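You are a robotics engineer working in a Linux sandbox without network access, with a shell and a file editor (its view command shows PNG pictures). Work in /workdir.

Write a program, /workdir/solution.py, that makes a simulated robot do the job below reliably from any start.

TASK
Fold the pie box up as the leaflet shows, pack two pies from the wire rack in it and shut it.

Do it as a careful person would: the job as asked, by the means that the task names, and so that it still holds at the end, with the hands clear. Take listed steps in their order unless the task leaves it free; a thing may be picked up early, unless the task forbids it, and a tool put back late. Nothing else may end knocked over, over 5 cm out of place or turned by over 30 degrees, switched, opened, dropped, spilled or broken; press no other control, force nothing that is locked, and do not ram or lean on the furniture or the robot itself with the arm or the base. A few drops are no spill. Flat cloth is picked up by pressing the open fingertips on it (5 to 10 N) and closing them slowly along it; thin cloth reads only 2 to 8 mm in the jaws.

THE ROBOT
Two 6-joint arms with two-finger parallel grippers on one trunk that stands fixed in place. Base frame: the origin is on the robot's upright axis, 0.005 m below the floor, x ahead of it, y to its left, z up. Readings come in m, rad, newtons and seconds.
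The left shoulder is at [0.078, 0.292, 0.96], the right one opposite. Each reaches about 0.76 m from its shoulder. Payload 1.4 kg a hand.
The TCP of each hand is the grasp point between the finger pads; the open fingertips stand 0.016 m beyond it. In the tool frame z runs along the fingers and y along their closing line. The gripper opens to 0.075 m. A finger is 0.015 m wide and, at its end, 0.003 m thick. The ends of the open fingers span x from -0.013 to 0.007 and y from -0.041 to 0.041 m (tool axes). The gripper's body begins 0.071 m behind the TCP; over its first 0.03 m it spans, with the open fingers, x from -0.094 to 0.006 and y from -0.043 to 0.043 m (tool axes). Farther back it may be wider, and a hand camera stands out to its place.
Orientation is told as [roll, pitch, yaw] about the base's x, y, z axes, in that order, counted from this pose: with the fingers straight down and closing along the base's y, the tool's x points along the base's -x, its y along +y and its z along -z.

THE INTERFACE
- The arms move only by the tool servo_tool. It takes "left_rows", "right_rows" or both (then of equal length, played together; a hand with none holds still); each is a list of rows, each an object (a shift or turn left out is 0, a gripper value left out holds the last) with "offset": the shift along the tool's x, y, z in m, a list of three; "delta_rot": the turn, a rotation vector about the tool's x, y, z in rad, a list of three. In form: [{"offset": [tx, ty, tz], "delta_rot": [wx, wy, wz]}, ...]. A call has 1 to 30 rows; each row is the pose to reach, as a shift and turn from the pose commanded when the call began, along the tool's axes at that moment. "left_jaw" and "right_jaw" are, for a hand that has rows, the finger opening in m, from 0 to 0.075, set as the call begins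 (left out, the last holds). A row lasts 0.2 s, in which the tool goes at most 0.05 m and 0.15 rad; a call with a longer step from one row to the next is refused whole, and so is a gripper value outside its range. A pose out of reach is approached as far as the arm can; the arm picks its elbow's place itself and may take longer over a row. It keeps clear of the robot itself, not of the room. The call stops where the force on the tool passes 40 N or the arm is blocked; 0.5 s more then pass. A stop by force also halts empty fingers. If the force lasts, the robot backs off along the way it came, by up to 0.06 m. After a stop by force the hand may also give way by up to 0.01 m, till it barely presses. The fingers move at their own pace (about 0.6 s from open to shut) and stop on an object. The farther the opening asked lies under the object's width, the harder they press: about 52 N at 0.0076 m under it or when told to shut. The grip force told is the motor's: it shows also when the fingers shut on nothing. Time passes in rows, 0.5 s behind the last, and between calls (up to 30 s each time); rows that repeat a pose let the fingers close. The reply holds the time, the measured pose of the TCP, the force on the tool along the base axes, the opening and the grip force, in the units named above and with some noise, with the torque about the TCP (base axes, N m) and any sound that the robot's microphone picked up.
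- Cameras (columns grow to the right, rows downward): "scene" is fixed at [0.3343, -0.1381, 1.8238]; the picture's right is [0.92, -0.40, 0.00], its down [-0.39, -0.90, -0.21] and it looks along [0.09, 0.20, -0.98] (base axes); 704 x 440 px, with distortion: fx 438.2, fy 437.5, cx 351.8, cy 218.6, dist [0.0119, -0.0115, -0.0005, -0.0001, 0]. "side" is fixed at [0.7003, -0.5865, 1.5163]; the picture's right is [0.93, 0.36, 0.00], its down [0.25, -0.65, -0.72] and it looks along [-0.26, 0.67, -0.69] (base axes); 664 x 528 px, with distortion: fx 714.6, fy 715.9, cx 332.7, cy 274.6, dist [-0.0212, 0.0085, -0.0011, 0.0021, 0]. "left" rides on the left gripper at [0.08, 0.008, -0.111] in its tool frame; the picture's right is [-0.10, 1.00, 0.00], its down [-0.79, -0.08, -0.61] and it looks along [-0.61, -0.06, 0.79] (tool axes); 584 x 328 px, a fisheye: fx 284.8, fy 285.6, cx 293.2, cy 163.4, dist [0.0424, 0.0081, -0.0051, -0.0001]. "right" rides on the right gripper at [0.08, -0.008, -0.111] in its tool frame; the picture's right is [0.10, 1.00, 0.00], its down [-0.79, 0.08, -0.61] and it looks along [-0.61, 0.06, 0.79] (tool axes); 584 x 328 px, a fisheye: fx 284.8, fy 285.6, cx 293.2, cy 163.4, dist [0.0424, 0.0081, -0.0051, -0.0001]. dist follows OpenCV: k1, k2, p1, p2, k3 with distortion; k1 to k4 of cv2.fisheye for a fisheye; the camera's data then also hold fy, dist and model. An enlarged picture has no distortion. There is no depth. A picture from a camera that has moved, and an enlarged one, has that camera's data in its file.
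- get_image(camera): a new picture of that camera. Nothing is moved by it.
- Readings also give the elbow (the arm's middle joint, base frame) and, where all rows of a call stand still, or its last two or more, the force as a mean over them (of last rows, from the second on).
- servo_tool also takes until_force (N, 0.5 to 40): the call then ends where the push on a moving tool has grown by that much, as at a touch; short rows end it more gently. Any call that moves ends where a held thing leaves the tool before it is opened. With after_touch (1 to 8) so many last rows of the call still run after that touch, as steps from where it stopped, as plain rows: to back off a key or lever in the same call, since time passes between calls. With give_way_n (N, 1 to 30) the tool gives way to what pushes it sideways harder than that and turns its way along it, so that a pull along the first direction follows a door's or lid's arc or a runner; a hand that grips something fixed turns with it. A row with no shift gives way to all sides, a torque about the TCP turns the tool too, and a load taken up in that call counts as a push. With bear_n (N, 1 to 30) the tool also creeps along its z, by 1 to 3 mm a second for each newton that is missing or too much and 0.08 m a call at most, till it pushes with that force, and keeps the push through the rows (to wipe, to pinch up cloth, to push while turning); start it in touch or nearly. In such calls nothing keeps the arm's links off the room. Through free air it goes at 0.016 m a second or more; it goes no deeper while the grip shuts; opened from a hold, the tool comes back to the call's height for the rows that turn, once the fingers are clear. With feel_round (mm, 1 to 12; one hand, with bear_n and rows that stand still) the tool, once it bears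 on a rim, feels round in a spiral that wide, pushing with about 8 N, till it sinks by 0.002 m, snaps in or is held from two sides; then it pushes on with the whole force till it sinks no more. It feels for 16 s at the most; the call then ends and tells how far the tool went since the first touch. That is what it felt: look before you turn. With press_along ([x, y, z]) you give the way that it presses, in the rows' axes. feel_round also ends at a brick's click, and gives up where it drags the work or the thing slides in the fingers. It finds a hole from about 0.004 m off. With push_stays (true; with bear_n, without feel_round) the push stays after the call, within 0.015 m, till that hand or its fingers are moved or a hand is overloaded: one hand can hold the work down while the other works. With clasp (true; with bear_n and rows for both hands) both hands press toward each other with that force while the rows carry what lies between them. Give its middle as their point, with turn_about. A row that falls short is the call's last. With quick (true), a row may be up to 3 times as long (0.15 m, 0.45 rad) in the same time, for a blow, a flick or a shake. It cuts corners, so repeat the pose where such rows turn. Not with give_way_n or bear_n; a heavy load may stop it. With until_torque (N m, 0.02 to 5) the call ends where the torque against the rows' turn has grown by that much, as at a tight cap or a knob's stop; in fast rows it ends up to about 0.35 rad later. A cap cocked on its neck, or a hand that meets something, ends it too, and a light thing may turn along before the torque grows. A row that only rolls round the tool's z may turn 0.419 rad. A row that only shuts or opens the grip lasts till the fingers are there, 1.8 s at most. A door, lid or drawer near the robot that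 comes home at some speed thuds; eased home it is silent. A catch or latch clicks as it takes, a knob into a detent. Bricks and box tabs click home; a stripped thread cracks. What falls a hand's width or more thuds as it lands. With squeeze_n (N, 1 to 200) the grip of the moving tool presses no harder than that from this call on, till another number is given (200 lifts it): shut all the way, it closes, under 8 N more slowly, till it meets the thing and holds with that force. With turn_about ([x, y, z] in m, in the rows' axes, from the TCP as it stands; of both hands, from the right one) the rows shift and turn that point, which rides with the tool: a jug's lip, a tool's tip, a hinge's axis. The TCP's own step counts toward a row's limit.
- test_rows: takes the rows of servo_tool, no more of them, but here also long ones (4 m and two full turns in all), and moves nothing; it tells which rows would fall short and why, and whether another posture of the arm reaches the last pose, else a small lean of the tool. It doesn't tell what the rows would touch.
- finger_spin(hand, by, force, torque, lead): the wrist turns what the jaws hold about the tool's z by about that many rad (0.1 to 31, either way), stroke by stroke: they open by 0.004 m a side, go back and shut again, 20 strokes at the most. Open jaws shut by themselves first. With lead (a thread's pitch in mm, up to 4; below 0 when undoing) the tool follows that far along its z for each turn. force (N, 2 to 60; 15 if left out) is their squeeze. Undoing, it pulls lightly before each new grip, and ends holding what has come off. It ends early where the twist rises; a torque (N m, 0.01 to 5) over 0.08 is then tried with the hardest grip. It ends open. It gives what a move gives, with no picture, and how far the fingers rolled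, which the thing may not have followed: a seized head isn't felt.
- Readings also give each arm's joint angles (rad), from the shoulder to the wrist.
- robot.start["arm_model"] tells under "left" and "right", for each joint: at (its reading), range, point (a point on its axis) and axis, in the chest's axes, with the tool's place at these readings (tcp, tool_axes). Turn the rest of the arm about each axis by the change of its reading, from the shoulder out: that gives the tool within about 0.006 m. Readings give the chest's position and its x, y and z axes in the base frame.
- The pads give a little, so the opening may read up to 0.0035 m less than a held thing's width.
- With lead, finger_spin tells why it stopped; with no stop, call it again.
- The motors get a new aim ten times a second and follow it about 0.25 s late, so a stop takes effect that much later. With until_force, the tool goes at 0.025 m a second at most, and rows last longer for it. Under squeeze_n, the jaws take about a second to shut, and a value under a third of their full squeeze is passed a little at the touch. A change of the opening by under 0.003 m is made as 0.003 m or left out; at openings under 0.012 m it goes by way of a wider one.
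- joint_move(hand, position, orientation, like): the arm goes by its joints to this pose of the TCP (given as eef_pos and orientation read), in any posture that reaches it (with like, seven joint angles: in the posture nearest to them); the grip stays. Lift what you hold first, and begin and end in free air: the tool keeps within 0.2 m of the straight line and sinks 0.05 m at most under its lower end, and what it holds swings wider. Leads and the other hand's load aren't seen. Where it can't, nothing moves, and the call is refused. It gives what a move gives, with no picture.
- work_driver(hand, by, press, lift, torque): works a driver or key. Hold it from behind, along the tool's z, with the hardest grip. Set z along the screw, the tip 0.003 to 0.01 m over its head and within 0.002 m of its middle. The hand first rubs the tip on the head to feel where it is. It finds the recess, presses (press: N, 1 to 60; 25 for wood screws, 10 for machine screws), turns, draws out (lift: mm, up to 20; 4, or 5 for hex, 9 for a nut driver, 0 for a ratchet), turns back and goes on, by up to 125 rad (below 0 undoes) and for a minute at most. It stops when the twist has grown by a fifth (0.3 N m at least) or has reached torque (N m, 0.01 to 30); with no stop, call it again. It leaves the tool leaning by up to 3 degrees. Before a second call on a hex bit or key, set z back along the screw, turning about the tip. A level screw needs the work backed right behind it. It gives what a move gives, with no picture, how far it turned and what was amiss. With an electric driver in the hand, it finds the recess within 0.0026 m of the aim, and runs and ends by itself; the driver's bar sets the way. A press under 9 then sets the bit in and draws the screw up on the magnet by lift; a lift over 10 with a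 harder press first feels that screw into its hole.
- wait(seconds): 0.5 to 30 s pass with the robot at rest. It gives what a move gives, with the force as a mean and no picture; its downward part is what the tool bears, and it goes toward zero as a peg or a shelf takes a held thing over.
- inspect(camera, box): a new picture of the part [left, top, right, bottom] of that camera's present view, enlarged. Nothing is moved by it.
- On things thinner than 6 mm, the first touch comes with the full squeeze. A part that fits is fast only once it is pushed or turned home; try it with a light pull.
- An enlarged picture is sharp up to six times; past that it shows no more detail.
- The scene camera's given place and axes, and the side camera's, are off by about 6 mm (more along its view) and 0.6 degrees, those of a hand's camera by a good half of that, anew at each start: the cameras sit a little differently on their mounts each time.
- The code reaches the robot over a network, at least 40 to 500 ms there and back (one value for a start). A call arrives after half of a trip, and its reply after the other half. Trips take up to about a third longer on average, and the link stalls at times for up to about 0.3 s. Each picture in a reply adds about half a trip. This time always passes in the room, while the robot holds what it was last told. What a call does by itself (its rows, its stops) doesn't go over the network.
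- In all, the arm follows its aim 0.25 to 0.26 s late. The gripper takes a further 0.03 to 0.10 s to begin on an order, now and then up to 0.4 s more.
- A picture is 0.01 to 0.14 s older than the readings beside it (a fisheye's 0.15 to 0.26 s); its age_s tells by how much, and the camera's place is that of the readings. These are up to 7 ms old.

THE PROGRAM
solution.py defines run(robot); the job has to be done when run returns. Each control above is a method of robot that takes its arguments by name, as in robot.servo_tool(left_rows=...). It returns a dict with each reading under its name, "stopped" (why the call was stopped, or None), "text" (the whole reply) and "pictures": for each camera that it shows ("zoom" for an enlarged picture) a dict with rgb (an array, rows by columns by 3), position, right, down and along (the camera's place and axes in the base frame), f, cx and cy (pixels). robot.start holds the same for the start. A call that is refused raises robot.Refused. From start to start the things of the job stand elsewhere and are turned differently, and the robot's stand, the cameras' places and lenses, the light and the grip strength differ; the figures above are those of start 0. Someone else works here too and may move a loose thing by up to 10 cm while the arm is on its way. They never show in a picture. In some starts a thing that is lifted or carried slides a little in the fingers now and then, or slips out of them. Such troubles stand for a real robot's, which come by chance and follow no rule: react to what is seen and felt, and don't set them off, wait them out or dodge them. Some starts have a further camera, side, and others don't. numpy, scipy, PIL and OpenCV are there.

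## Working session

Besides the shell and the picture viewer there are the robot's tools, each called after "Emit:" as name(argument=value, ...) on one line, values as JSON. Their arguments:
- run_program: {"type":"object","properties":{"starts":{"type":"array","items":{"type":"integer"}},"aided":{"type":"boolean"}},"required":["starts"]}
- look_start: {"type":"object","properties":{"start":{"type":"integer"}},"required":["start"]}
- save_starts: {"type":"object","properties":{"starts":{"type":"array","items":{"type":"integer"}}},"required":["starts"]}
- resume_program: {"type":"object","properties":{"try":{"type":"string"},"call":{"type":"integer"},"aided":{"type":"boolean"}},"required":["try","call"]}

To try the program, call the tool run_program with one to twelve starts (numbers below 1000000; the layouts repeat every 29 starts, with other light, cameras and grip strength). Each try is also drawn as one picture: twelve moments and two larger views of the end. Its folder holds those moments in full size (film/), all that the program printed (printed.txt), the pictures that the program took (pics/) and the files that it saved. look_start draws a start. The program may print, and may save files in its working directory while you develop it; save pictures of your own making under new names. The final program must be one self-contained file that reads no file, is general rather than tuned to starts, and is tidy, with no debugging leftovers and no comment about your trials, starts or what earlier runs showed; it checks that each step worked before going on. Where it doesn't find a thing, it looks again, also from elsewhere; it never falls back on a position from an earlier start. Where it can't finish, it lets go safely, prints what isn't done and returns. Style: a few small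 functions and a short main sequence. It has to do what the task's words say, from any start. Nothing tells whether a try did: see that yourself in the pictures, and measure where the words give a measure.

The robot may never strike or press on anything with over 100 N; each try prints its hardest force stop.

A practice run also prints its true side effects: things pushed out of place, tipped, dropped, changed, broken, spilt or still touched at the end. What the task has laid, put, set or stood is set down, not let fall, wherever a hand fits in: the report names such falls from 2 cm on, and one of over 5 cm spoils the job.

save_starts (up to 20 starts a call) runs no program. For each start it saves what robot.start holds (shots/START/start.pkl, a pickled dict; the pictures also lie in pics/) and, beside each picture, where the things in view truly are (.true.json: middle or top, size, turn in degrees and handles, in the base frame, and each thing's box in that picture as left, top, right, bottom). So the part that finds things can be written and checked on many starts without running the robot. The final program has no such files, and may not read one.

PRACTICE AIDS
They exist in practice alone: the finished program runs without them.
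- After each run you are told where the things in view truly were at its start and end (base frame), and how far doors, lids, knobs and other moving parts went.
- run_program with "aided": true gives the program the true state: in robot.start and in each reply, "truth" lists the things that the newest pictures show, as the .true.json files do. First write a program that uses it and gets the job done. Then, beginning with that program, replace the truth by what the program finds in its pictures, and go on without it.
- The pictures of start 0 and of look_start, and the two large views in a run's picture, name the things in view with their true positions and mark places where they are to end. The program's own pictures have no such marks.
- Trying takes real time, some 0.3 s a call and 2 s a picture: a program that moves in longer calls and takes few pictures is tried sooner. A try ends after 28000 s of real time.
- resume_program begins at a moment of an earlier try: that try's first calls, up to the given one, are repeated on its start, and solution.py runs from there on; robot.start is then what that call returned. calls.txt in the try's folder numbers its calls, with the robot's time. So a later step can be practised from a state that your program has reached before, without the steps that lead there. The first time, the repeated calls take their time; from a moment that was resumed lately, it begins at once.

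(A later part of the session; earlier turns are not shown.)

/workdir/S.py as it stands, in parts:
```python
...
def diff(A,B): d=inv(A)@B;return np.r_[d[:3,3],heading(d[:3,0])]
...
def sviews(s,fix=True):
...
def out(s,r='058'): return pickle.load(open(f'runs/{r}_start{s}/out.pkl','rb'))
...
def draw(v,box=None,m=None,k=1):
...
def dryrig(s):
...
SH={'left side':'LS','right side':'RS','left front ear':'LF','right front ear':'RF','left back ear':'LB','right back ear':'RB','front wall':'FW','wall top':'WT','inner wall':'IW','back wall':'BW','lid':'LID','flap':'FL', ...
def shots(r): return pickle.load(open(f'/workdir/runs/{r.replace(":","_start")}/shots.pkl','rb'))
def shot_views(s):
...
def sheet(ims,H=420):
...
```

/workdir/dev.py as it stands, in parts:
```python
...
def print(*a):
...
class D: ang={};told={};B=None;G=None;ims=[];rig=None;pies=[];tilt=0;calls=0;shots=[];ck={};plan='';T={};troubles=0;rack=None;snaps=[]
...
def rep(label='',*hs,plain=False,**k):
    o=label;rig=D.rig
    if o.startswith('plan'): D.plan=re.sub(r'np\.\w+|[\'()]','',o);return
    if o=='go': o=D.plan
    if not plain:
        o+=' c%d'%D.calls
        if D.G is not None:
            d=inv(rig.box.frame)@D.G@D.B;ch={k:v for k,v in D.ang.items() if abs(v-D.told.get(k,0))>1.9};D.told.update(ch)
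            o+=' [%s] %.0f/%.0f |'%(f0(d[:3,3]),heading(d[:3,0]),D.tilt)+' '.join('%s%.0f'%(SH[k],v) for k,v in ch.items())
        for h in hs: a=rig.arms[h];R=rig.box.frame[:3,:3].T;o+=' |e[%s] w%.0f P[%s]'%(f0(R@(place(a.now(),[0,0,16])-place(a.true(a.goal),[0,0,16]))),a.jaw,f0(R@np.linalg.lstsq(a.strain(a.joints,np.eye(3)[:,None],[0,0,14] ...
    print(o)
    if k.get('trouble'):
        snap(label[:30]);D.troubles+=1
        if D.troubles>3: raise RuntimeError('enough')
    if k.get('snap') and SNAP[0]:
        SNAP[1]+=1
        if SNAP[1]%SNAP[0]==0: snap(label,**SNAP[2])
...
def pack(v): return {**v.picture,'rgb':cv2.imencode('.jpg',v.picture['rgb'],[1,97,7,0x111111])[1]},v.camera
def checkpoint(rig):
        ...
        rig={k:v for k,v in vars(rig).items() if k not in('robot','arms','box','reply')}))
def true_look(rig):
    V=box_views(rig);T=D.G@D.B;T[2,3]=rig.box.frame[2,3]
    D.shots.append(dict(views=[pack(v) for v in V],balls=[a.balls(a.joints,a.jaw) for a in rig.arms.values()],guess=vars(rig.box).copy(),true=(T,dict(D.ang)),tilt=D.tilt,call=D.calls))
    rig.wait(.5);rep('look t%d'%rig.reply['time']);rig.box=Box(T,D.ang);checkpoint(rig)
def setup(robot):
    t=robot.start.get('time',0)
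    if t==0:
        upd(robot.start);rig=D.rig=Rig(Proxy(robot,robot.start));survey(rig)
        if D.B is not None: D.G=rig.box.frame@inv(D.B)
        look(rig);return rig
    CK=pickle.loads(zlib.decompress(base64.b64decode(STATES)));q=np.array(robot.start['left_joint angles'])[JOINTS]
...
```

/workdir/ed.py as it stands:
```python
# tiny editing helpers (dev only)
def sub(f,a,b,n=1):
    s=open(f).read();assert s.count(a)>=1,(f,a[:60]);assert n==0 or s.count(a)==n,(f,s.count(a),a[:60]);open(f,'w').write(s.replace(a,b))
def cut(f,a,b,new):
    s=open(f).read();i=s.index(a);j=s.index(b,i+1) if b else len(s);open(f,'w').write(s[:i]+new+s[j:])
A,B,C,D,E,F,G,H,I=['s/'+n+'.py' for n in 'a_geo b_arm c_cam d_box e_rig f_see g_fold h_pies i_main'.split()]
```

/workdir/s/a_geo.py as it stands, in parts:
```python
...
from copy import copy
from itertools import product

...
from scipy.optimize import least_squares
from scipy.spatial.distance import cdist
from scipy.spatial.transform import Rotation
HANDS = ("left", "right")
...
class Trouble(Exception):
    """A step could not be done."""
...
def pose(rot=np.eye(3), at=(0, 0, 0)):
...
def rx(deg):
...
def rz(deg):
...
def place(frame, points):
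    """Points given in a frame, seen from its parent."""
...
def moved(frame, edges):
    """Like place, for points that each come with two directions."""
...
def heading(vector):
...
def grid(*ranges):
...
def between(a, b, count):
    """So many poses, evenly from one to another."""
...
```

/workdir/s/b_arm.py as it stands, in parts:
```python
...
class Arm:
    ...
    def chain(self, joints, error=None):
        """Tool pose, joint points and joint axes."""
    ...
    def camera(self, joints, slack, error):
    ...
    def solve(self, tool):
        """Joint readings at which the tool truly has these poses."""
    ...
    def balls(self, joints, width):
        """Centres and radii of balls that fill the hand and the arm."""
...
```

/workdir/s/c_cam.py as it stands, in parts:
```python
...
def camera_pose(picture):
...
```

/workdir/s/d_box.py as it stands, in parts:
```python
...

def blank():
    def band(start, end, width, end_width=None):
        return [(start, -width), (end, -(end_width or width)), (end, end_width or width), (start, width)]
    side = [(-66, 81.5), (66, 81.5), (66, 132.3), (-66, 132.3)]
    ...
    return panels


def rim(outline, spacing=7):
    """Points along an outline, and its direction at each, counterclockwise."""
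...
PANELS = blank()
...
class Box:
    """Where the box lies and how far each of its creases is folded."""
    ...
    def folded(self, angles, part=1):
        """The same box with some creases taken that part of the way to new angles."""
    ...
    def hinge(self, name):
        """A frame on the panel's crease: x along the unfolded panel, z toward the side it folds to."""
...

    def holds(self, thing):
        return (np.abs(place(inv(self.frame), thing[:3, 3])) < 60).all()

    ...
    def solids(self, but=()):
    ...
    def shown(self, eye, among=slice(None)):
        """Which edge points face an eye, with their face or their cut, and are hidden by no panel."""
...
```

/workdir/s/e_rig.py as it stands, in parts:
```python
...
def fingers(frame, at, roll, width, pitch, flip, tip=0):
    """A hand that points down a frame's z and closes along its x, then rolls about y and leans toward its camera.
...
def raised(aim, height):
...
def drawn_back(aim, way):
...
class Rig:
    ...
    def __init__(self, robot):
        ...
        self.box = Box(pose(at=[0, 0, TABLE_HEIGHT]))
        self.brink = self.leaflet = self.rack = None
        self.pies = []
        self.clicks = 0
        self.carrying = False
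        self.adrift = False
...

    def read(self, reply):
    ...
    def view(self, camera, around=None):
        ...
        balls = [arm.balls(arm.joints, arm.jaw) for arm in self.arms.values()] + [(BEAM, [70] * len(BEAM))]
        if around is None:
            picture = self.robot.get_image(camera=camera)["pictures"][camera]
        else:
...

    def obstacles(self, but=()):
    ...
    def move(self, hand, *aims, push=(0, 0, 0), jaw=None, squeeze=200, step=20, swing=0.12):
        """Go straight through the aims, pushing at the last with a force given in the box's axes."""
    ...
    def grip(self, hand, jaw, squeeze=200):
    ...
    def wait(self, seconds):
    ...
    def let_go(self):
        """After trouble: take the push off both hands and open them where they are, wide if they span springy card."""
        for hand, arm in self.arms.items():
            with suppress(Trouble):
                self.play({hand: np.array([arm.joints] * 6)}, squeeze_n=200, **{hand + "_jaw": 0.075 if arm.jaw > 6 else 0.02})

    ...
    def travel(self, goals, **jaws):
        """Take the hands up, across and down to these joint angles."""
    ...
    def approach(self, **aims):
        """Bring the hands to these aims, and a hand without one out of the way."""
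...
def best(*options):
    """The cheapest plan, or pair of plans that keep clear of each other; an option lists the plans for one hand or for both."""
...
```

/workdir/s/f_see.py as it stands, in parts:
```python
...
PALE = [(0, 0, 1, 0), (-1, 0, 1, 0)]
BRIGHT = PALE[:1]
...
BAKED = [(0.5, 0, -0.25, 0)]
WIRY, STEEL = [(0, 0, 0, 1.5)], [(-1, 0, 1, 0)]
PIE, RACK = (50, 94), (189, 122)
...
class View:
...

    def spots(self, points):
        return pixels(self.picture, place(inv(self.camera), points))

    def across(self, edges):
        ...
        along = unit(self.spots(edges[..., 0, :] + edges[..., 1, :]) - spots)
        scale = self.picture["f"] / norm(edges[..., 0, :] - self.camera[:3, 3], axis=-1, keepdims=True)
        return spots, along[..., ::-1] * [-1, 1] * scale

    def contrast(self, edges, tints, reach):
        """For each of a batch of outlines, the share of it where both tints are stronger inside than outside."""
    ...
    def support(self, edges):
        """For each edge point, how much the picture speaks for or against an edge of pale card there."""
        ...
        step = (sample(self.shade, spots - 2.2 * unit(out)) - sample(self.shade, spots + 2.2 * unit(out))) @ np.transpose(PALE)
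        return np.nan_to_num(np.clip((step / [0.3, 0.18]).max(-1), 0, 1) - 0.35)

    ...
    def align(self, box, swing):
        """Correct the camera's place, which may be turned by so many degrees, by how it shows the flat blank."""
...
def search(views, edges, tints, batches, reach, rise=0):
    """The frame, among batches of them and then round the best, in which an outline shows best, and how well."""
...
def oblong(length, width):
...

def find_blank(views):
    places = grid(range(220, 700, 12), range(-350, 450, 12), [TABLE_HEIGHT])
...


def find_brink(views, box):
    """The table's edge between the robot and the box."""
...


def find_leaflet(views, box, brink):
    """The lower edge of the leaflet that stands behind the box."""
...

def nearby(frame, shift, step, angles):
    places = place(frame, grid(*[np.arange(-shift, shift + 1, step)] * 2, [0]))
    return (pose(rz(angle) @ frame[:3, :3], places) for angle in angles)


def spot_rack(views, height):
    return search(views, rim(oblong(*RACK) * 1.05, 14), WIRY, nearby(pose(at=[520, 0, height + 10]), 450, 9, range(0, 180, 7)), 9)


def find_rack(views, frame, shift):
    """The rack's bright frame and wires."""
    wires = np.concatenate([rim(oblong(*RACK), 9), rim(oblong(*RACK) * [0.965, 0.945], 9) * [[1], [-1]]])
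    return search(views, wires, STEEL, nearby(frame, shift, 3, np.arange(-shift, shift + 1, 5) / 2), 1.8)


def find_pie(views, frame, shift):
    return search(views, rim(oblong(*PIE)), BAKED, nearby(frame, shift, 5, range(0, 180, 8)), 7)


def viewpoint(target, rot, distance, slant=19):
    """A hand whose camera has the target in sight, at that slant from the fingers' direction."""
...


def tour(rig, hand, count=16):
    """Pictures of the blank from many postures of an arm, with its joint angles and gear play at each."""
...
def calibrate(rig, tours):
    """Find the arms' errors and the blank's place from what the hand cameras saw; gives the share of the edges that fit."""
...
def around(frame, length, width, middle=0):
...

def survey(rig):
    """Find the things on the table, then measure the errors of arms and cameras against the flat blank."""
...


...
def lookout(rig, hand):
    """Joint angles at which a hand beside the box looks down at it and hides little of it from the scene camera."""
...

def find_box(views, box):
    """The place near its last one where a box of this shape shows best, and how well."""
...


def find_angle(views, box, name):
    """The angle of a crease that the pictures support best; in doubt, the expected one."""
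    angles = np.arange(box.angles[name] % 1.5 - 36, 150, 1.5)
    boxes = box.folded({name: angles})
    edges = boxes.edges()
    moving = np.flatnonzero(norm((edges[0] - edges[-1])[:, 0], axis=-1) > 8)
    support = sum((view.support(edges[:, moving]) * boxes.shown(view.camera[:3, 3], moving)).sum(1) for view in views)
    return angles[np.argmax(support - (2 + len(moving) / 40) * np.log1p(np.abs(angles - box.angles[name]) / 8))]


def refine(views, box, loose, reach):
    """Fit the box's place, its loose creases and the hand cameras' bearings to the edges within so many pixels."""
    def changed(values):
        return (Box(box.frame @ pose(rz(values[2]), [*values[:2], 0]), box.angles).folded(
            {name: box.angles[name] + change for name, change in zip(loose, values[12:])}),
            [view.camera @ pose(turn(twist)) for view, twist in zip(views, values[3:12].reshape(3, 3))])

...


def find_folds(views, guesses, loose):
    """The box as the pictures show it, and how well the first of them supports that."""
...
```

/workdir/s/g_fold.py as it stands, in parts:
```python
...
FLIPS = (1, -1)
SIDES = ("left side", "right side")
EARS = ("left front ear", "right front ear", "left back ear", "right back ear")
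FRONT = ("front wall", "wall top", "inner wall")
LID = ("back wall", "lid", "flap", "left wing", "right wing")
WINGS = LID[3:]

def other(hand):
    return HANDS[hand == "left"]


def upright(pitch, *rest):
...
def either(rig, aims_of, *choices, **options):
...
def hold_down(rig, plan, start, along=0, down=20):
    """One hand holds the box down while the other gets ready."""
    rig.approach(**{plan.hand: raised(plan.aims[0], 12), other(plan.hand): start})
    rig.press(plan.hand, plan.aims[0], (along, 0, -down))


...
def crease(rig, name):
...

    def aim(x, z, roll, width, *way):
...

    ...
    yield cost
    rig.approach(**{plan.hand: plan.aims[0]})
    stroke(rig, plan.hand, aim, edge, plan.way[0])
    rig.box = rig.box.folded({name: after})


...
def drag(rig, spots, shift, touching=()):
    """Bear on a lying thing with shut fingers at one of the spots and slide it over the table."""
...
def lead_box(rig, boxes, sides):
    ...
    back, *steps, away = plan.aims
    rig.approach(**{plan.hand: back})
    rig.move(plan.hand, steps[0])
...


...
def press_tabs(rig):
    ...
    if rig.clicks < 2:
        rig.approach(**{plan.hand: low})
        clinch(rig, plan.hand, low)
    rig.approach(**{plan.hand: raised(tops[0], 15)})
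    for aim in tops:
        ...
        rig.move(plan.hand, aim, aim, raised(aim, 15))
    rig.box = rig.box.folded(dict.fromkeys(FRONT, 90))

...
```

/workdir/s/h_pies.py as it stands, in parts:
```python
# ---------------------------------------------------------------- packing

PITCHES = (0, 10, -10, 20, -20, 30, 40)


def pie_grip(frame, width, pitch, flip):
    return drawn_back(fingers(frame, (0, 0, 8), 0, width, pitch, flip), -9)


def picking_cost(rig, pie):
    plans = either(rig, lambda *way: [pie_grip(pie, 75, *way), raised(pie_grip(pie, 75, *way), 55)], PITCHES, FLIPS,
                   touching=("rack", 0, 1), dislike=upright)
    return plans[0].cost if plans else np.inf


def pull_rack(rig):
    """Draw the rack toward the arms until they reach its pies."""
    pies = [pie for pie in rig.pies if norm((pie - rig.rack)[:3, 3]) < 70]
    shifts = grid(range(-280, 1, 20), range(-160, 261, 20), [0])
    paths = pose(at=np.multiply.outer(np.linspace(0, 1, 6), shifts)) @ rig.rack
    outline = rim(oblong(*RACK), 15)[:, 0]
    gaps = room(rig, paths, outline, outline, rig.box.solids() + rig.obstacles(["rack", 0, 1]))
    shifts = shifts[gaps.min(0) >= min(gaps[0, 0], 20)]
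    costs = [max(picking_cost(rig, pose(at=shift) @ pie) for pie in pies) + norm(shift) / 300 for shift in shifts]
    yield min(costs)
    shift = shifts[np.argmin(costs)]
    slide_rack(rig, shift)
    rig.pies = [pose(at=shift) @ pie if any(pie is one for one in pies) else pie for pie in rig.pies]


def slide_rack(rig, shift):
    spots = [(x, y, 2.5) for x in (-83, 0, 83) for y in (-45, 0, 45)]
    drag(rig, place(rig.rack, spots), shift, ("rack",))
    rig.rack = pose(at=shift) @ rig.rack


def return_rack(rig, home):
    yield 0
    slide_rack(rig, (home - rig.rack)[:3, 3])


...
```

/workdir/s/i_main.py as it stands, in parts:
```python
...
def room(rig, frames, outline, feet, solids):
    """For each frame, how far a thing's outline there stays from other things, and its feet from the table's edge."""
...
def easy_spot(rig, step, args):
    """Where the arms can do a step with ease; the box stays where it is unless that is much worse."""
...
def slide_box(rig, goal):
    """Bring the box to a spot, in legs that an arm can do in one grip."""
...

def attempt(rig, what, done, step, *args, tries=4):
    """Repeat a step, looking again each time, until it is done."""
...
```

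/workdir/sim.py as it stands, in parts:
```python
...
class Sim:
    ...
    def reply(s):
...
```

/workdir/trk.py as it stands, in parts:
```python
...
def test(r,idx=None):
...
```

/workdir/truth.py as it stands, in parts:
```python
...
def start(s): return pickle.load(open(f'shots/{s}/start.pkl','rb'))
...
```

View /workdir/v/a.jpg

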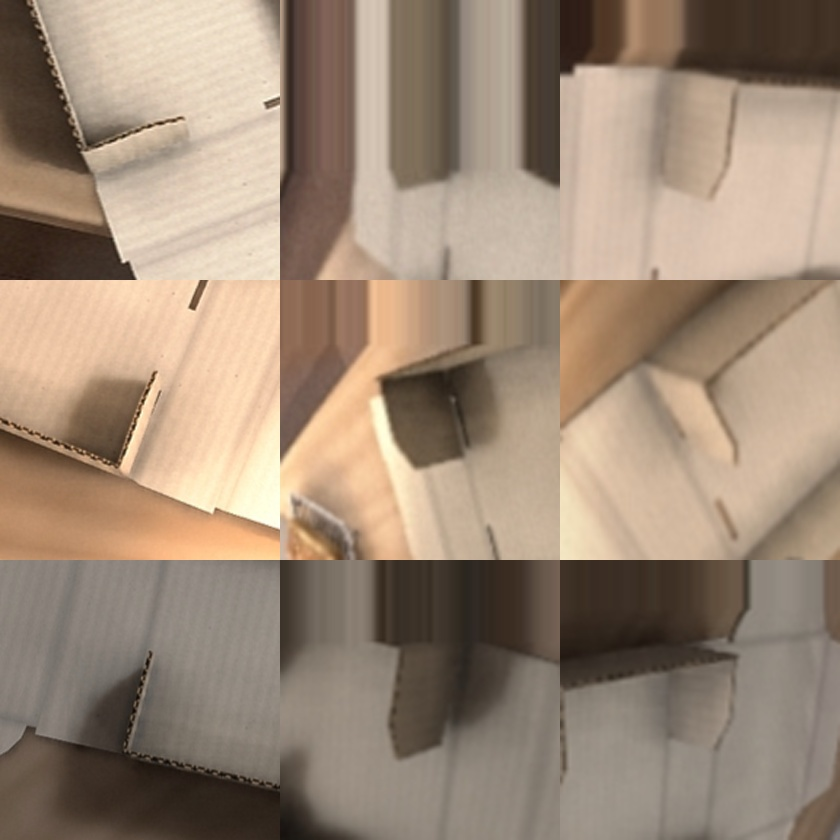

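```bash
cd /workdir && python3 - <<'E'
from ed import *
cut(F,"def find_angle(","def refine(",'''def find_angle(views, box, name):
    """The angle of a crease that the pictures support best, by edges of its own; in doubt, the expected one."""
    angles = np.arange(box.angles[name] % 1.5 - 36, 150, 1.5)
    boxes = box.folded({name: angles})
    edges = boxes.edges()
    moving = norm((edges[0] - edges[-1])[:, 0], axis=-1) > 8
    votes = -(2 + moving.sum() / 40) * np.log1p(np.abs(angles - box.angles[name]) / 8)
    for view in views:
        others = KDTree(view.spots(edges[0, box.shown(view.eye()) & ~moving, 0]))
        own = others.query(view.spots(edges[:, moving, 0]))[0] > 4
        votes += (view.support(edges[:, moving]) * boxes.shown(view.eye(), moving) * own).sum(1)
    return angles[votes.argmax()]


''')
sub(F,"    def spots(self",'''    def eye(self):
        return self.camera[:3, 3]

    def spots(self''')
s=open(F).read();a=s.index("    def spots(self");s=s[:a]+s[a:].replace(".camera[:3, 3]",".eye()");open(F,'w').write(s)
sub(F,"0, 1) - 0.35)","0, 1) - 0.2)")
sub(A,"from scipy.spatial.distance","from scipy.spatial import KDTree\nfrom scipy.spatial.distance")
E
(python3 trk.py 060:12 060:5 062:32 059:1 > v/t1.out 2>&1 &) ; python3 trk.py 062:27 062:53 059:12 059:5 > v/t2.out 2>&1; sleep 30; cat v/t1.out v/t2.out
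```

```text
060:12 1 [ 0.2 -0.1 -0.1] 0.71 LS12>2 LF0>4
060:12 2 [ 0.5  0.4 -0.1] 0.65 LS32>14
060:12 18 [-0.9  0.5  0.2] 0.52 LF90>100 WT70>88 IW109>90
060:12 20 [-0.9  0.5  0.2] 0.56 WT70>77 IW107>100
060:12 21 mean [-0.14  0.54  0.08] max [0.88 0.99 0.28] q 0.51
060:5 18 [-1.   0.8 -0. ] 0.67 WT10>4
060:5 19 [-0.6  0.  -0.2] 0.62 WT66>72 IW7>-0
060:5 20 [-1.1 -0.4 -0.2] 0.63 FW25>33 WT82>68
060:5 21 mean [-0.16  0.25 -0.05] max [1.1  0.83 0.24] q 0.60
062:32 0 [0.5 0.2 0.1] 0.69 LB0>-9
062:32 1 [0.5 0.1 0.1] 0.68 LB0>-7
062:32 2 [ 0.4 -0.3  0.1] 0.68 LB0>-5
062:32 3 [0.4 0.3 0.2] 0.68 LB0>-4
062:32 9 [ 1.4 -0.2  0.1] 0.54 LS86>80 LF-10>-1
062:32 10 [ 1.  -0.1  0.2] 0.56 LS86>79
062:32 12 [1.1 0.3 0.2] 0.47 RS34>37
062:32 14 [0.8 0.1 0.1] 0.47 LS86>79
062:32 17 mean [0.79 0.06 0.15] max [1.36 0.33 0.28] q 0.40
059:1 18 [-1.5  0.1  0.1] 0.61 WT79>92
059:1 19 [-1.5 -0.2  0. ] 0.57 WT90>79 IW89>100
059:1 20 [-1.3 -0.6  0.2] 0.58 RW0>8
059:1 21 [-1.7  0.   0.2] 0.59 RW0>7
059:1 22 [-1.8  0.1  0. ] 0.55 FL-16>-8 RW0>12
062:32 9 [ 1.3 -0.2  0.1] 0.39 LS86>80 LF-10>0
062:32 12 [1.1 0.3 0.2] 0.33 RS34>37
062:32 17 mean [0.78 0.04 0.15] max [1.34 0.36 0.28] q 0.26
062:27 15 [2.  0.  0.3] 0.48 
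062:27 17 [1.7 0.6 0. ] 0.59 LS87>83
062:27 18 [1.6 0.7 0. ] 0.57 LS87>84
062:27 20 mean [ 0.58 -0.25  0.07] max [2.01 0.91 0.25] q 0.44
062:53 8 [-0.1  0.7  0.1] 0.67 RS29>31
062:53 23 mean [-0.05  0.13  0.14] max [1.02 0.79 0.3 ] q 0.53
059:12 1 [0.3 0.5 0. ] 0.71 LS11>2
059:12 2 [0.5 0.3 0.1] 0.68 LS29>13 LF-0>6
059:12 15 [-0.5  0.7  0.2] 0.44 FW60>73 WT32>1 IW16>2
059:12 16 [-0.8  0.1  0.1] 0.45 WT77>91 IW102>88
059:12 19 mean [0.04 0.32 0.08] max [0.77 0.75 0.23] q 0.44
059:5 17 mean [ 0.12 -0.31 -0.02] max [0.82 0.71 0.12] q 0.51
```

```bash
cd /workdir && python3 - <<'E'
from trk import *
V,b=test('062:32',[14]);s=shots('062:32')[14];print(V[0].eye(),b.frame[:3,3])
V=shot_views(s)
cv2.imwrite('v/a.jpg',sheet([draw(V[0],Box(*s['true']),k=2),draw(V[-1],Box(*s['true']),k=3)[:520,450:1300]],H=520))
E
```

```text
062:32 14 [0.8 0.1 0.1] 0.47 LS86>79
062:32 1 mean [0.82 0.15 0.07] max [0.82 0.15 0.07] q 0.47
[ 259.84  225.53 1700.14] [454.34 188.33 730.26]
```

View /workdir/v/a.jpg

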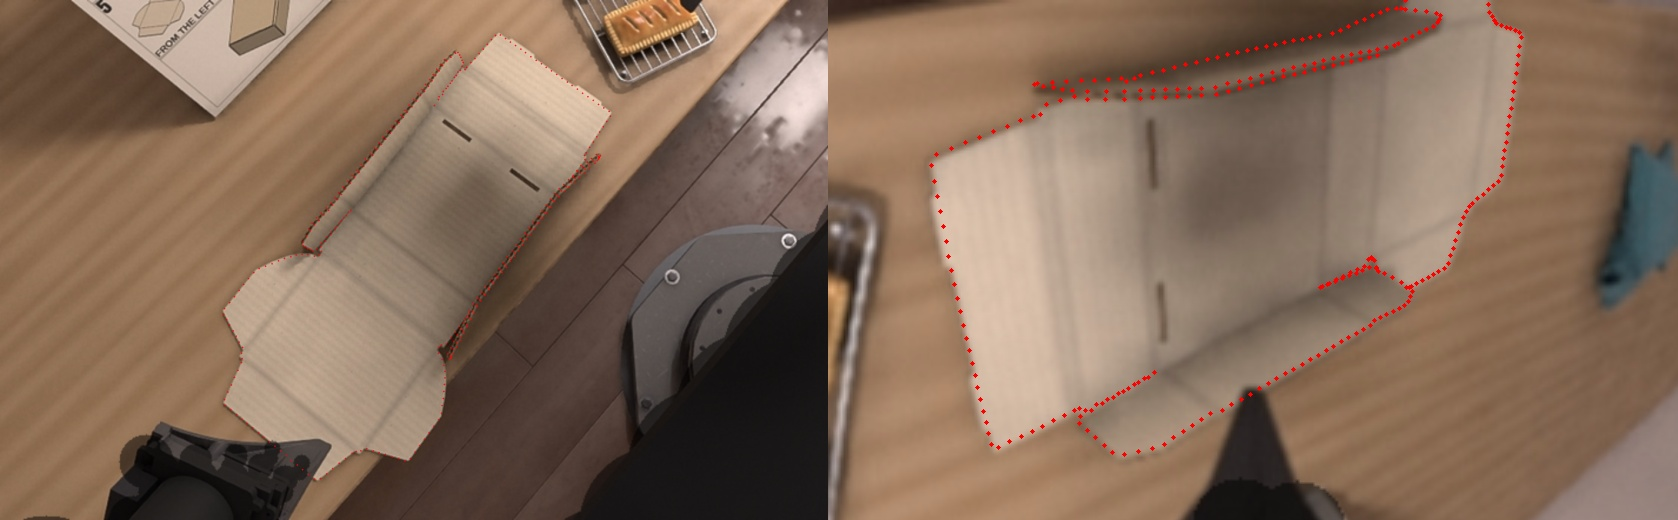

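```bash
cd /workdir && cat > x1.py <<'E'
from S import *
for s in eval(sys.argv[1]):
    rig=dryrig(s);V=sviews(s);z=rig.box.frame[2,3];o='%d'%s
    for W in (V,V[:1]):
        t=time.time();out=rim(oblong(*PIE));P=grid(range(200,850,6),range(-450,500,6),[z+20])
        S=np.array([np.mean([v.contrast(moved(pose(rz(a),P),out[::2]),BAKED,7) for v in W],0) for a in range(0,180,10)]).max(0)
        d=cdist(P,[p[:3,3] for p in rig.pies])
        o+=' | pies %.2f %.2f near %.2f false %.2f'%(S[d[:,0]<15].max(),S[d[:,1]<15].max(),S[(d.min(1)>45)&(d.min(1)<120)].max(),S[d.min(1)>120].max())
        f,sc=spot_rack(W,z);o+=' rack %.2f %d'%(sc,norm((f-rig.rack)[:3,3]))
    print(o,flush=True)
E
(python3 x1.py "range(0,28,4)" > v/t1.out 2>&1 &) ; python3 x1.py "range(1,29,4)" > v/t2.out 2>&1; python3 - <<'E'
from S import *
for i in (29,30,31):
    s=shots('060:1')[i];V=shot_views(s);b=Box(*s['true'])
    for y in (33,-33):
        bed=b.frame@pose(rz(90),[-5,y,9.5]);f,sc=find_pie(V[:1],bed,20);print(i,y,diff(bed,f),round(sc,2),end=' ; ')
    print()
E
cat v/t1.out v/t2.out | grep pies
```

```text
29 33 [ 0.06  0.58  0.   -0.65] 0.93 ; 29 -33 [10.17 14.76  0.   -2.59] 0.22 ; 
30 33 [ 1.22  0.46  0.   -0.  ] 0.93 ; 30 -33 [ 1.34 -1.39  0.   -0.  ] 0.9 ; 
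31 33 [ 1.33  1.63  0.   -0.65] 0.96 ; 31 -33 [  1.4   -0.83   0.   179.88] 0.92 ; 
0 | pies 0.95 0.96 near 0.40 false 0.40 rack 0.56 2 | pies 0.99 0.98 near 0.42 false 0.65 rack 0.36 6
4 | pies 0.73 0.58 near 0.35 false 0.43 rack 0.35 8 | pies 0.95 0.93 near 0.45 false 0.71 rack 0.50 8
    o+=' | pies %.2f %.2f near %.2f false %.2f'%(S[d[:,0]<15].max(),S[d[:,1]<15].max(),S[(d.min(1)>45)&(d.min(1)<120)].max(),S[d.min(1)>120].max())
1 | pies 0.65 0.43 near 0.43 false 0.45 rack 0.26 13 | pies 0.71 0.21 near 0.39 false 0.39 rack 0.41 10
5 | pies 0.43 0.38 near 0.51 false 0.52 rack 0.51 8 | pies 0.59 0.48 near 0.60 false 0.64 rack 0.70 8
9 | pies 0.78 0.68 near 0.40 false 0.43 rack 0.54 13 | pies 0.98 0.96 near 0.44 false 0.70 rack 0.81 14
13 | pies 0.88 0.85 near 0.35 false 0.51 rack 0.51 2 | pies 0.94 0.93 near 0.37 false 0.68 rack 0.40 6
17 | pies 0.98 0.96 near 0.35 false 0.51 rack 0.66 1 | pies 1.00 0.98 near 0.37 false 0.68 rack 0.60 4
21 | pies 0.47 0.64 near 0.43 false 0.42 rack 0.35 19 | pies 0.47 0.64 near 0.53 false 0.67 rack 0.36 223
25 | pies 0.92 0.93 near 0.42 false 0.59 rack 0.42 5 | pies 0.91 0.98 near 0.43 false 0.72 rack 0.33 6
```

```bash
cd /workdir && python3 - <<'E'
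from ed import *
cut(F,"def find_blank(","def find_brink(","")
cut(F,"def nearby(","def viewpoint(",'''def nearby(frame, shift, step, angles):
    places = place(frame, grid(*[np.arange(-shift, shift + 1, step)] * 2, [0]))
    return (pose(rz(angle) @ frame[:3, :3], places) for angle in angles)


def find_rack(view, frame, shift):
    """The rack's patch of wires, then its bright frame."""
    frame, _ = search([view], rim(oblong(*RACK) * 1.05, 14), WIRY, nearby(frame, shift, 9, range(-90, 90, 7)), 9)
    wires = np.concatenate([rim(oblong(*RACK), 9), rim(oblong(*RACK) * [0.965, 0.945], 9) * [[1], [-1]]])
    return search([view], wires, STEEL, nearby(frame, 36, 3, np.arange(-15, 16, 2.5)), 1.8)


def find_pie(view, places):
    return search([view], rim(oblong(*PIE), 10), BAKED, (pose(rz(angle), places) for angle in range(0, 180, 8)), 7)


''')
cut(F,"def survey(","def find_box(",'''def lookout(rig, hand, target):
    """Joint angles at which a hand looks at the target from its own side, where it hides little from the scene camera."""
    arm, side = rig.arms[hand], 1 if hand == "left" else -1

    def aims(roll, spin, distance):
        return [viewpoint(target + [0, 130 * side, 0], rz(spin) @ rx(-side * roll), distance, 28)]
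    plans = rig.plans(hand, aims, (35, 25, 10, -10), (0, 20, -20, 45, -45), (400, 340),
                      dislike=lambda roll, spin, distance: (abs(spin) - roll - distance / 10) / 100)
    return arm.solve(plans[0].aims[0].tool) if plans else arm.rest


def glances(rig, frames, shifts):
    """Views of the table round some places from each camera in turn, and then of a wider part of it."""
    for shift, camera in product(shifts, [*rig.mounts, *HANDS[::-1]]):
        points = np.concatenate([around(frame, 2 * shift + 140, 2 * shift + 140) for frame in frames])
        rig.travel({hand: lookout(rig, hand, points.mean(0)) if hand == camera else arm.rest for hand, arm in rig.arms.items()})
        rig.wait(0.5)
        yield rig.view(camera, points), shift


def spot_box(rig, views=(), rise=0):
    """Search the whole table for the box: in these views together, then from each camera alone."""
    middle, outline = pose(at=[480, 50, rig.box.frame[2, 3]]), Box(pose(), rig.box.angles).outline()[::4]
    for views in chain([views] * bool(views), ([view] for view, _ in glances(rig, [middle], [400]))):
        frame, seen = search(views, outline, PALE, nearby(middle, 348, 12, range(0, 360, 4)), 9, rise)
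        rep("spot %.2f" % seen, plain=True)
        if seen > 0.33:
            return Box(frame, rig.box.angles)
    raise Trouble("the box is not in sight")


def look_at_rack(rig):
    for view, shift in glances(rig, [rig.rack], (140, 450)):
        frame, seen = find_rack(view, rig.rack, shift)
        rep("rack %.2f" % seen, plain=True)
        if seen > 0.42:
            rig.rack = frame
            return
    raise Trouble("the rack is not in sight")


def look_at_pies(rig):
    look_at_rack(rig)
    found = []
    for view, shift in glances(rig, rig.pies, (130, 330)):
        places = np.concatenate([next(nearby(pie, shift, 5, [0])) for pie in rig.pies])
        on_rack = (np.abs(place(inv(rig.rack), places)[:, :2]) * 2 < RACK).all(1)
        places[:, 2] = rig.box.frame[2, 3] + np.where(on_rack, 20, 8)
        while len(found) < 2:
            pie, seen = find_pie(view, places[norm(places - found[0][:3, 3], axis=1) > 45] if found else places)
            rep("pie %.2f" % seen, plain=True)
            if seen < 0.78:
                break
            found.append(pie)
        else:
            rig.pies = found
            return
    raise Trouble("a pie is not in sight")


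def survey(rig):
    """Find the things on the table, and measure the errors of arms and cameras against the flat blank."""
    for _ in range(3):
        rig.approach()
        views = [rig.view(camera) for camera in rig.mounts]
        rig.box = spot_box(rig, views, rise=5)
        frame = rig.box.frame
        rig.brink, _ = find_brink(views, frame)
        rig.leaflet, _ = find_leaflet(views, frame, rig.brink)
        fit = calibrate(rig, [tour(rig, hand) for hand in HANDS])
        rig.approach()
        views = [rig.view(camera, around(frame, 540, 340, -58)) for camera in rig.mounts]
        rep("calibrated %.2f %s" % (fit, (find_box(views, Box(frame))[0] - frame)[:3, 3]), plain=True)
        if fit > 0.8 and norm((find_box(views, Box(frame))[0] - frame)[:3, 3]) < 10:
            break
    else:
        raise Trouble("the hand cameras do not agree on the blank")
    for camera, view in zip(rig.mounts, views):
        view.align(rig.box, 2)
        rig.mounts[camera] = view.camera @ inv(camera_pose(view.picture))
    rig.seen, rig.rack = rig.box, rig.brink @ pose(at=[140, -280, rig.box.frame[2, 3] - frame[2, 3] + 10])
    look_at_rack(rig)
    rig.rack_home, rig.pies = rig.rack, [rig.rack]
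    look_at_pies(rig)


def box_views(rig):
    rig.travel({hand: lookout(rig, hand, place(rig.box.frame, [-35, 0, 20])) for hand in HANDS}, left=0, right=0)
    rig.wait(0.5)
    return [rig.view(camera, surroundings(rig.box, 40)) for camera in ("scene", *HANDS)]


def surroundings(box, margin):
    return np.concatenate([box.edges()[::10, 0] + step for step in grid([-margin, margin], [-margin, margin], [0])])


''')
open(F,'a').write('''def look_at_box(rig):
    """Find the box again after a step, whether that worked or not; the tabs fix all of it but the lid."""
    loose = LID if rig.clicks > 1 else list(PANELS)[1:]
    for _ in range(4):
        before = rig.box.frame
        box, seen = find_folds(box_views(rig), [rig.box, Box(before, rig.seen.angles)], loose)
        rep("look", box=box, seen=seen)
        rig.box = box if seen > 0.3 else spot_box(rig)
        if seen > 0.3 and norm((box.frame - before)[:3, 3]) < 30:
            rig.seen = box
            return
    raise Trouble("the box can't be made out")


def come_to_box(rig, **aims):
    """Bring the hands to these aims and make sure that the box still lies where it was seen."""
    rig.approach(**aims)
    views = [rig.view(camera, surroundings(rig.box, 90)) for camera in ("scene", list(aims)[-1])]
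    (frame, seen), (_, here) = find_box(views, rig.box), find_box(views, rig.box, 0)
    rep("check %.2f %.2f %.0f" % (here, seen, norm((frame - rig.box.frame)[:3, 3])), plain=True)
    if seen > here + 0.12:
        raise Trouble("the box has been moved")


''')
cut(F,"def find_box(","def find_angle(",'''def find_box(views, box, shift=120):
    """The place near its last one where a box of this shape shows best, and how well."""
    frames = nearby(box.frame, shift, 5, range(-shift // 4, shift // 4 + 1, 3))
    return search(views, box.outline(views[0].eye())[::3], BRIGHT, frames, 5)


''')
sub(A,"import product","import chain, product")
sub(E,'''        self.brink = self.leaflet = self.rack = None
''','''        self.seen = self.box        # as last seen; self.box is as expected now
        self.brink = self.leaflet = self.rack = self.rack_home = pose(at=[2000, 0, 0])     # out of the way until they are found
''')
sub(E,"        if around is None:\n","        if around is None or camera in HANDS:\n")
# names of panel groups go with the box
s=open(G).read();a=s.index('SIDES = (');b=s.index('\n\ndef other');blk=s[a:b];open(G,'w').write(s[:a]+s[b:])
sub(D,"\n\ndef blank():",blk+"\n\ndef blank():")
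sub(G,"    rig.approach(**{plan.hand: raised(plan.aims[0], 12), other(plan.hand): start})","    come_to_box(rig, **{other(plan.hand): start, plan.hand: raised(plan.aims[0], 12)})")
sub(G,"    rig.approach(**{plan.hand: plan.aims[0]})\n    stroke","    come_to_box(rig, **{plan.hand: plan.aims[0]})\n    stroke")
sub(G,"    rig.approach(**{plan.hand: back})","    come_to_box(rig, **{plan.hand: back})")
sub(G,"    rig.approach(**{plan.hand: raised(tops[0], 15)})","    come_to_box(rig, **{plan.hand: raised(tops[0], 15)})")
sub(G,"        rig.approach(**{plan.hand: low})","        come_to_box(rig, **{plan.hand: low})")
sub(G,"    rig.box = rig.box.folded(dict.fromkeys(FRONT, 90))","    rig.box = rig.box.folded(dict.fromkeys(FRONT + SIDES + EARS[:2], 90))")
open(H,'w').write('''# ---------------------------------------------------------------- packing

PITCHES = (0, 10, -10, 20, -20, 30, 40)


def pie_grip(frame, width, pitch, flip):
    return drawn_back(fingers(frame, (0, 0, 8), 0, width, pitch, flip), -9)


def loose_pies(rig):
    return [pie for pie in rig.pies if not rig.box.holds(pie)]


def picking_cost(rig, pie):
    plans = either(rig, lambda *way: [pie_grip(pie, 75, *way), raised(pie_grip(pie, 75, *way), 60)], PITCHES, FLIPS,
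                   touching=("rack", 0, 1), dislike=upright)
    return plans[0].cost if plans else np.inf


def slide_rack(rig, shift):
    spots = place(rig.rack, grid([-83, 0, 83], [-45, 0, 45], [2.5]))
    yield 0
    drag(rig, spots, shift, ("rack",))
    rig.rack = pose(at=shift) @ rig.rack


def pull_rack(rig):
    """Draw the rack toward the arms until they reach its pies."""
    shifts = grid(range(-280, 1, 20), range(-160, 261, 20), [0])
    paths = pose(at=np.multiply.outer(np.linspace(0, 1, 6), shifts)) @ rig.rack
    outline = rim(oblong(*RACK), 15)[:, 0]
    gaps = room(rig, paths, outline, outline, rig.box.solids() + rig.obstacles(["rack", 0, 1]))
    shifts = shifts[gaps.min(0) >= min(gaps[0, 0], 20)]
    costs = [max(picking_cost(rig, pose(at=shift) @ pie) for pie in loose_pies(rig)) + norm(shift) / 300 for shift in shifts]
    yield from slide_rack(rig, shifts[np.argmin(costs)])
    rig.pies = [pie if rig.box.holds(pie) else rig.rack for pie in rig.pies]


def return_rack(rig):
    return slide_rack(rig, (rig.rack_home - rig.rack)[:3, 3])


def pack_pie(rig):
    """Take the nearer loose pie and set it down along a free side of the box."""
    index = min((0, 1), key=lambda i: (rig.box.holds(rig.pies[i]), norm(rig.pies[i][:2, 3])))
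    pie, second = rig.pies[index], rig.pies[1 - index]
    side = -np.sign(place(inv(rig.box.frame), second[:3, 3])[1]) if rig.box.holds(second) else 1

    def bed(spin):
        return rig.box.frame @ pose(rz(spin), [-5, 33 * side, 9.5])

    def aims(spin, *way):
        take, put = pie_grip(pie, 75, *way), pie_grip(bed(spin), 58, *way)
        over = [raised(aim, put.tool[2, 3] + 70 - aim.tool[2, 3]) for aim in (take, put)]
        return [take, *(put._replace(tool=tool) for tool in between(over[0].tool, over[1].tool, 6)), put]
    cost, plan = best([either(rig, aims, (90, -90), PITCHES, FLIPS, touching=("rack", index),
                              dislike=lambda spin, *way: upright(*way))])
    yield cost
    hand, (take, *over, put) = plan.hand, plan.aims
    come_to_box(rig, **{hand: over[0]._replace(width=75)})
    found, seen = find_pie(rig.view(hand), next(nearby(pie, 30, 5, [0])))
    rep("hover %.2f %s" % (seen, (inv(pie) @ found)[:2, [0, 3]].T.ravel()), plain=True)
    if seen < 0.45 or (np.abs((inv(pie) @ found)[0, [1, 3]]) > [0.2, 8]).any() or abs((inv(pie) @ found)[1, 3]) > 10:
        raise Trouble("the pie has been moved")
    rig.move(hand, take, step=10)
    rig.grip(hand, 0, squeeze=4)
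    rig.wait(1.5)
    rep("pie %.1f" % rig.reply[hand + "_grasp_force"], hand, snap=True)
    rig.carrying = True
    for aims, step in ((over[:1], 12), (over + over[-1:], 20), ([raised(put, 10)], 10), ([put], 3)):
        if not 35 < rig.arms[hand].jaw < 55:
            raise Trouble("the pie is not in the jaws")
        rig.move(hand, *aims, step=step)
    rig.carrying = False
    rep("set", hand, snap=True)
    rig.grip(hand, 58)
    rig.move(hand, over[-1], step=10)
    rig.pies[index] = bed(plan.way[0])


''')
sub(D,"        return (np.abs(place(inv(self.frame), thing[:3, 3])) < 60).all()",'''        """Whether a pie lies inside, along one of the sides."""
        (_, along, _, x), (*_, y) = (inv(self.frame) @ pie)[:2]
        return abs(along) > 0.95 and abs(x + 5) < 14 and abs(abs(y) - 35) < 14''')
sub(D,"def holds(self, thing)","def holds(self, pie)")
sub(E,'''wide if they span springy card."""
''','''wide if they span springy card."""
        self.carrying = False
''')
s=open(I).read();a=s.index("def attempt(")
open(I,'w').write(s[:a].replace("        look(rig)","        look_at_box(rig)")+'''def attempt(rig, done, step, *args, tries=4, needed=True, looks=(look_at_box,)):
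    """Repeat a step, looking again each time, until it is done. A step yields its cost before it moves anything."""
    reason = "it did not stay as it should"
    for _ in range(tries):
        if done():
            return
        try:
            rep("== %s %s" % (step.__name__, args), plain=True)
            slide_box(rig, easy_spot(rig, step, args))
            list(step(rig, *args))
        except Trouble as trouble:
            rep("TROUBLE %s" % trouble, *HANDS, trouble=True)
            reason = trouble
            rig.let_go()
        for look in looks:
            look(rig)
    if needed and not done():
        raise Trouble(reason)


def past(rig, name, angle):
    return lambda: rig.box.angles[name] > angle


def raise_sides(rig):
    for name in sorted(SIDES, key=lambda side: rig.box.hinge(side)[0, 3]):
        attempt(rig, past(rig, name, 74), crease, name, tries=12)
        attempt(rig, past(rig, name, 85), crease, name, tries=2, needed=False)


def fold_ears(rig):
    for name in EARS:
        attempt(rig, past(rig, name, 85), fold_in, name, tries=5)


def close_front(rig):
    def rolled():
        return rig.clicks > 1 or rig.box.angles["front wall"] > 78 and sum(rig.box.angles[name] for name in FRONT) > 235
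    attempt(rig, past(rig, "front wall", 15), tip_box, "front wall", 55)
    for last in (False, False, True):
        for name in () if rolled() else SIDES:
            attempt(rig, past(rig, name, 86), square_side, name, tries=1, needed=False)
        attempt(rig, rolled, roll_front, tries=1, needed=last)
    attempt(rig, lambda: rig.clicks > 1 and rig.box.angles["wall top"] > 85, press_tabs)


def raise_lid(rig):
    attempt(rig, past(rig, "back wall", 28), tip_box, "back wall", 84)
    for name in WINGS:
        attempt(rig, past(rig, name, 84), fold_in, name, tries=5)
    attempt(rig, past(rig, "flap", 42), fold_flap)


def pack_pies(rig):
    looks = (look_at_box, look_at_pies)
    look_at_pies(rig)
    for left in (1, 0):
        attempt(rig, lambda: all(picking_cost(rig, pie) < 2.5 for pie in loose_pies(rig)), pull_rack, needed=False, looks=looks)
        attempt(rig, lambda: len(loose_pies(rig)) <= left, pack_pie, looks=looks)
    rig.pies = []
    attempt(rig, lambda: norm((rig.rack - rig.rack_home)[:3, 3]) < 25, return_rack, looks=(look_at_box, look_at_rack))


def close_lid(rig):
    attempt(rig, lambda: rig.box.angles["back wall"] + rig.box.angles["lid"] > 172, shut_lid)


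def job(rig):
    for stage in (raise_sides, fold_ears, close_front, raise_lid, pack_pies, close_lid):
        stage(rig)
''')
E
cat ed.py
```

```text
# tiny editing helpers (dev only)
def sub(f,a,b,n=1):
    s=open(f).read();assert s.count(a)>=1,(f,a[:60]);assert n==0 or s.count(a)==n,(f,s.count(a),a[:60]);open(f,'w').write(s.replace(a,b))
def cut(f,a,b,new):
    s=open(f).read();i=s.index(a);j=s.index(b,i+1) if b else len(s);open(f,'w').write(s[:i]+new+s[j:])
A,B,C,D,E,F,G,H,I=['s/'+n+'.py' for n in 'a_geo b_arm c_cam d_box e_rig f_see g_fold h_pies i_main'.split()]
```

```bash
cd /workdir && python3 - <<'E'
from ed import *
sub(H,'''    spots = place(rig.rack, grid([-83, 0, 83], [-45, 0, 45], [2.5]))
    yield 0
    drag(rig, spots, shift, ("rack",))''','''    drag(rig, place(rig.rack, grid([-83, 0, 83], [-45, 0, 45], [2.5])), shift, ("rack",))''')
sub(H,"    yield from slide_rack(rig, shifts[np.argmin(costs)])","    yield min(costs)\n    slide_rack(rig, shifts[np.argmin(costs)])")
sub(H,"    return slide_rack(rig, (rig.rack_home","    yield 0\n    slide_rack(rig, (rig.rack_home")
sub(G,"    rig.box = rig.box.folded(dict.fromkeys(FRONT + SIDES + EARS[:2], 90))","    if rig.clicks > 1:\n        rig.box = rig.seen = rig.box.folded(dict.fromkeys(FRONT + SIDES + EARS[:2], 90))\n        rig.loose = LID")
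sub(F,'''whether that worked or not; the tabs fix all of it but the lid."""
    loose = LID if rig.clicks > 1 else list(PANELS)[1:]
''','''whether that worked or not."""
''')
sub(F,"rig.seen.angles)], loose)","rig.seen.angles)], rig.loose)")
sub(E,"        self.pies = []\n","        self.pies = []\n        self.loose = tuple(PANELS)[1:]      # the panels that the tabs don't hold yet\n")
sub(I,'''lambda: rig.clicks > 1 and rig.box.angles["wall top"] > 85''','''lambda: rig.loose == LID''')
cut('dev.py',"def true_look(","def setup(",'''_views,_look=box_views,look_at_box
def box_views(rig):
    V=_views(rig)
    if D.G is not None:
        T=D.G@D.B;T[2,3]=rig.box.frame[2,3]
        D.shots.append(dict(views=[pack(v) for v in V],balls=[a.balls(a.joints,a.jaw) for a in rig.arms.values()],guess=vars(rig.box).copy(),true=(T,dict(D.ang)),tilt=D.tilt,call=D.calls))
    return V
def look_at_box(rig):
    _look(rig);rig.wait(.5);print('ck c%d t%d'%(D.calls,rig.reply['time']));checkpoint(rig)
''')
sub('dev.py',"        look(rig);return rig","        look_at_box(rig);return rig")
sub('dev.py',"    if o=='go': o=D.plan\n",'''    if o=='look':
        b=k['box'];o+=' %.2f'%k['seen']
        if D.G is not None:
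            d=inv(D.G@D.B)@b.frame;o+=' err(%s)'%' '.join([f0([*d[:2,3],heading(d[:3,0])])]+['%s%.0f>%.0f'%(SH[n],v,b.angles[n]) for n,v in D.ang.items() if abs(v-b.angles[n])>4])
        else: o+=' '+' '.join('%s%.0f'%(SH[n],b.angles[n]) for n in SH if abs(b.angles[n]-rig.seen.angles[n])>3)
    if o.startswith('check'): o=D.plan+' '+o
''')
sub('dev.py',"if D.troubles>3:","if D.troubles>5:")
E
cat > t_job.py <<'E'
def main(robot):
    if int(robot.start['left_eef_pos'][0]*1e4)%2 and robot.start['time']==0: robot.start['pictures'].pop('side',None);print('no side')
    job(setup(robot))
E
cp t_job.py t.py; cat dry.py; python3 - <<'E'
from S import *
P=[]
for s in range(29):
    rig=dryrig(s);P.append(place(inv(rig.brink),rig.rack[:3,3])[:2])
print(np.round(P).astype(int).T)
E
```

```text
# dry run with an ideal robot: checks planning and placement over layouts
import S
from S import *
from multiprocessing import Pool
import warnings,traceback;warnings.simplefilter('ignore')
def one(s):
    log=[];t0=time.time();rig=dryrig(s)
    def play(tracks,loads={},**o):
        for h,t in tracks.items():
            a=rig.arms[h];a.goal=a.joints=a.order=t[-1];a.jaw=o.get(h+'_jaw',a.jaw/1000)*1000
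            if o.get('squeeze_n',200)<20: a.jaw=44
    rig.take=lambda h:0;rig.clicks=2;rig.play=play;rig.wait=lambda s:0
    for a in rig.arms.values(): a.error[9:12]=np.random.default_rng(s).normal(0,.04,3)
    def rep(t='',*a,**k):
        if t.startswith('=='): log.append(' '+''.join(w[0] for w in t.split()[1:])+t[-1])
        if t.startswith('way'): log.append(re.sub(r'\.? +',',',t[4:].replace(' None','').replace('.]',']')) if 'None' not in t or float(t.split()[1])>2 else '')
        if t.startswith('TROUBLE'): log.append('!'+','.join(f.name for f in traceback.extract_tb(sys.exc_info()[2])[1:]))
    S.rep=rep;S.look=S.look_at_rack=lambda r:0
    def cr(r,n):
        yield from CR(r,n)
        r.box=r.box.folded({n:{0:13,13:38,38:70,70:87.5}[r.box.angles[n]]})
    try: job(rig)
    except Trouble as e: log.append(' FAIL:%s'%str(e).replace(' ','_'))
    return f"{s} t{time.time()-t0:.0f} br{heading(rig.brink[:,0]):.0f}:"+re.sub(r' [a-z]+(?= |$)','',''.join(log))
CR=crease
for r in Pool(2).imap(one,eval(sys.argv[1])): print(r,flush=True)
[[ 131  302  275  140  171  159  218  149  296  318  130  193  165  273  149  263  271  325  157  105  111  346  155  218  170  167  184  336  401]
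 [-263 -326 -334 -251 -234 -290 -213 -237 -370 -285 -203 -410 -280 -296 -273 -263 -257 -313 -363 -250 -345 -262 -273 -323 -306 -150 -311 -178 -263]]
```

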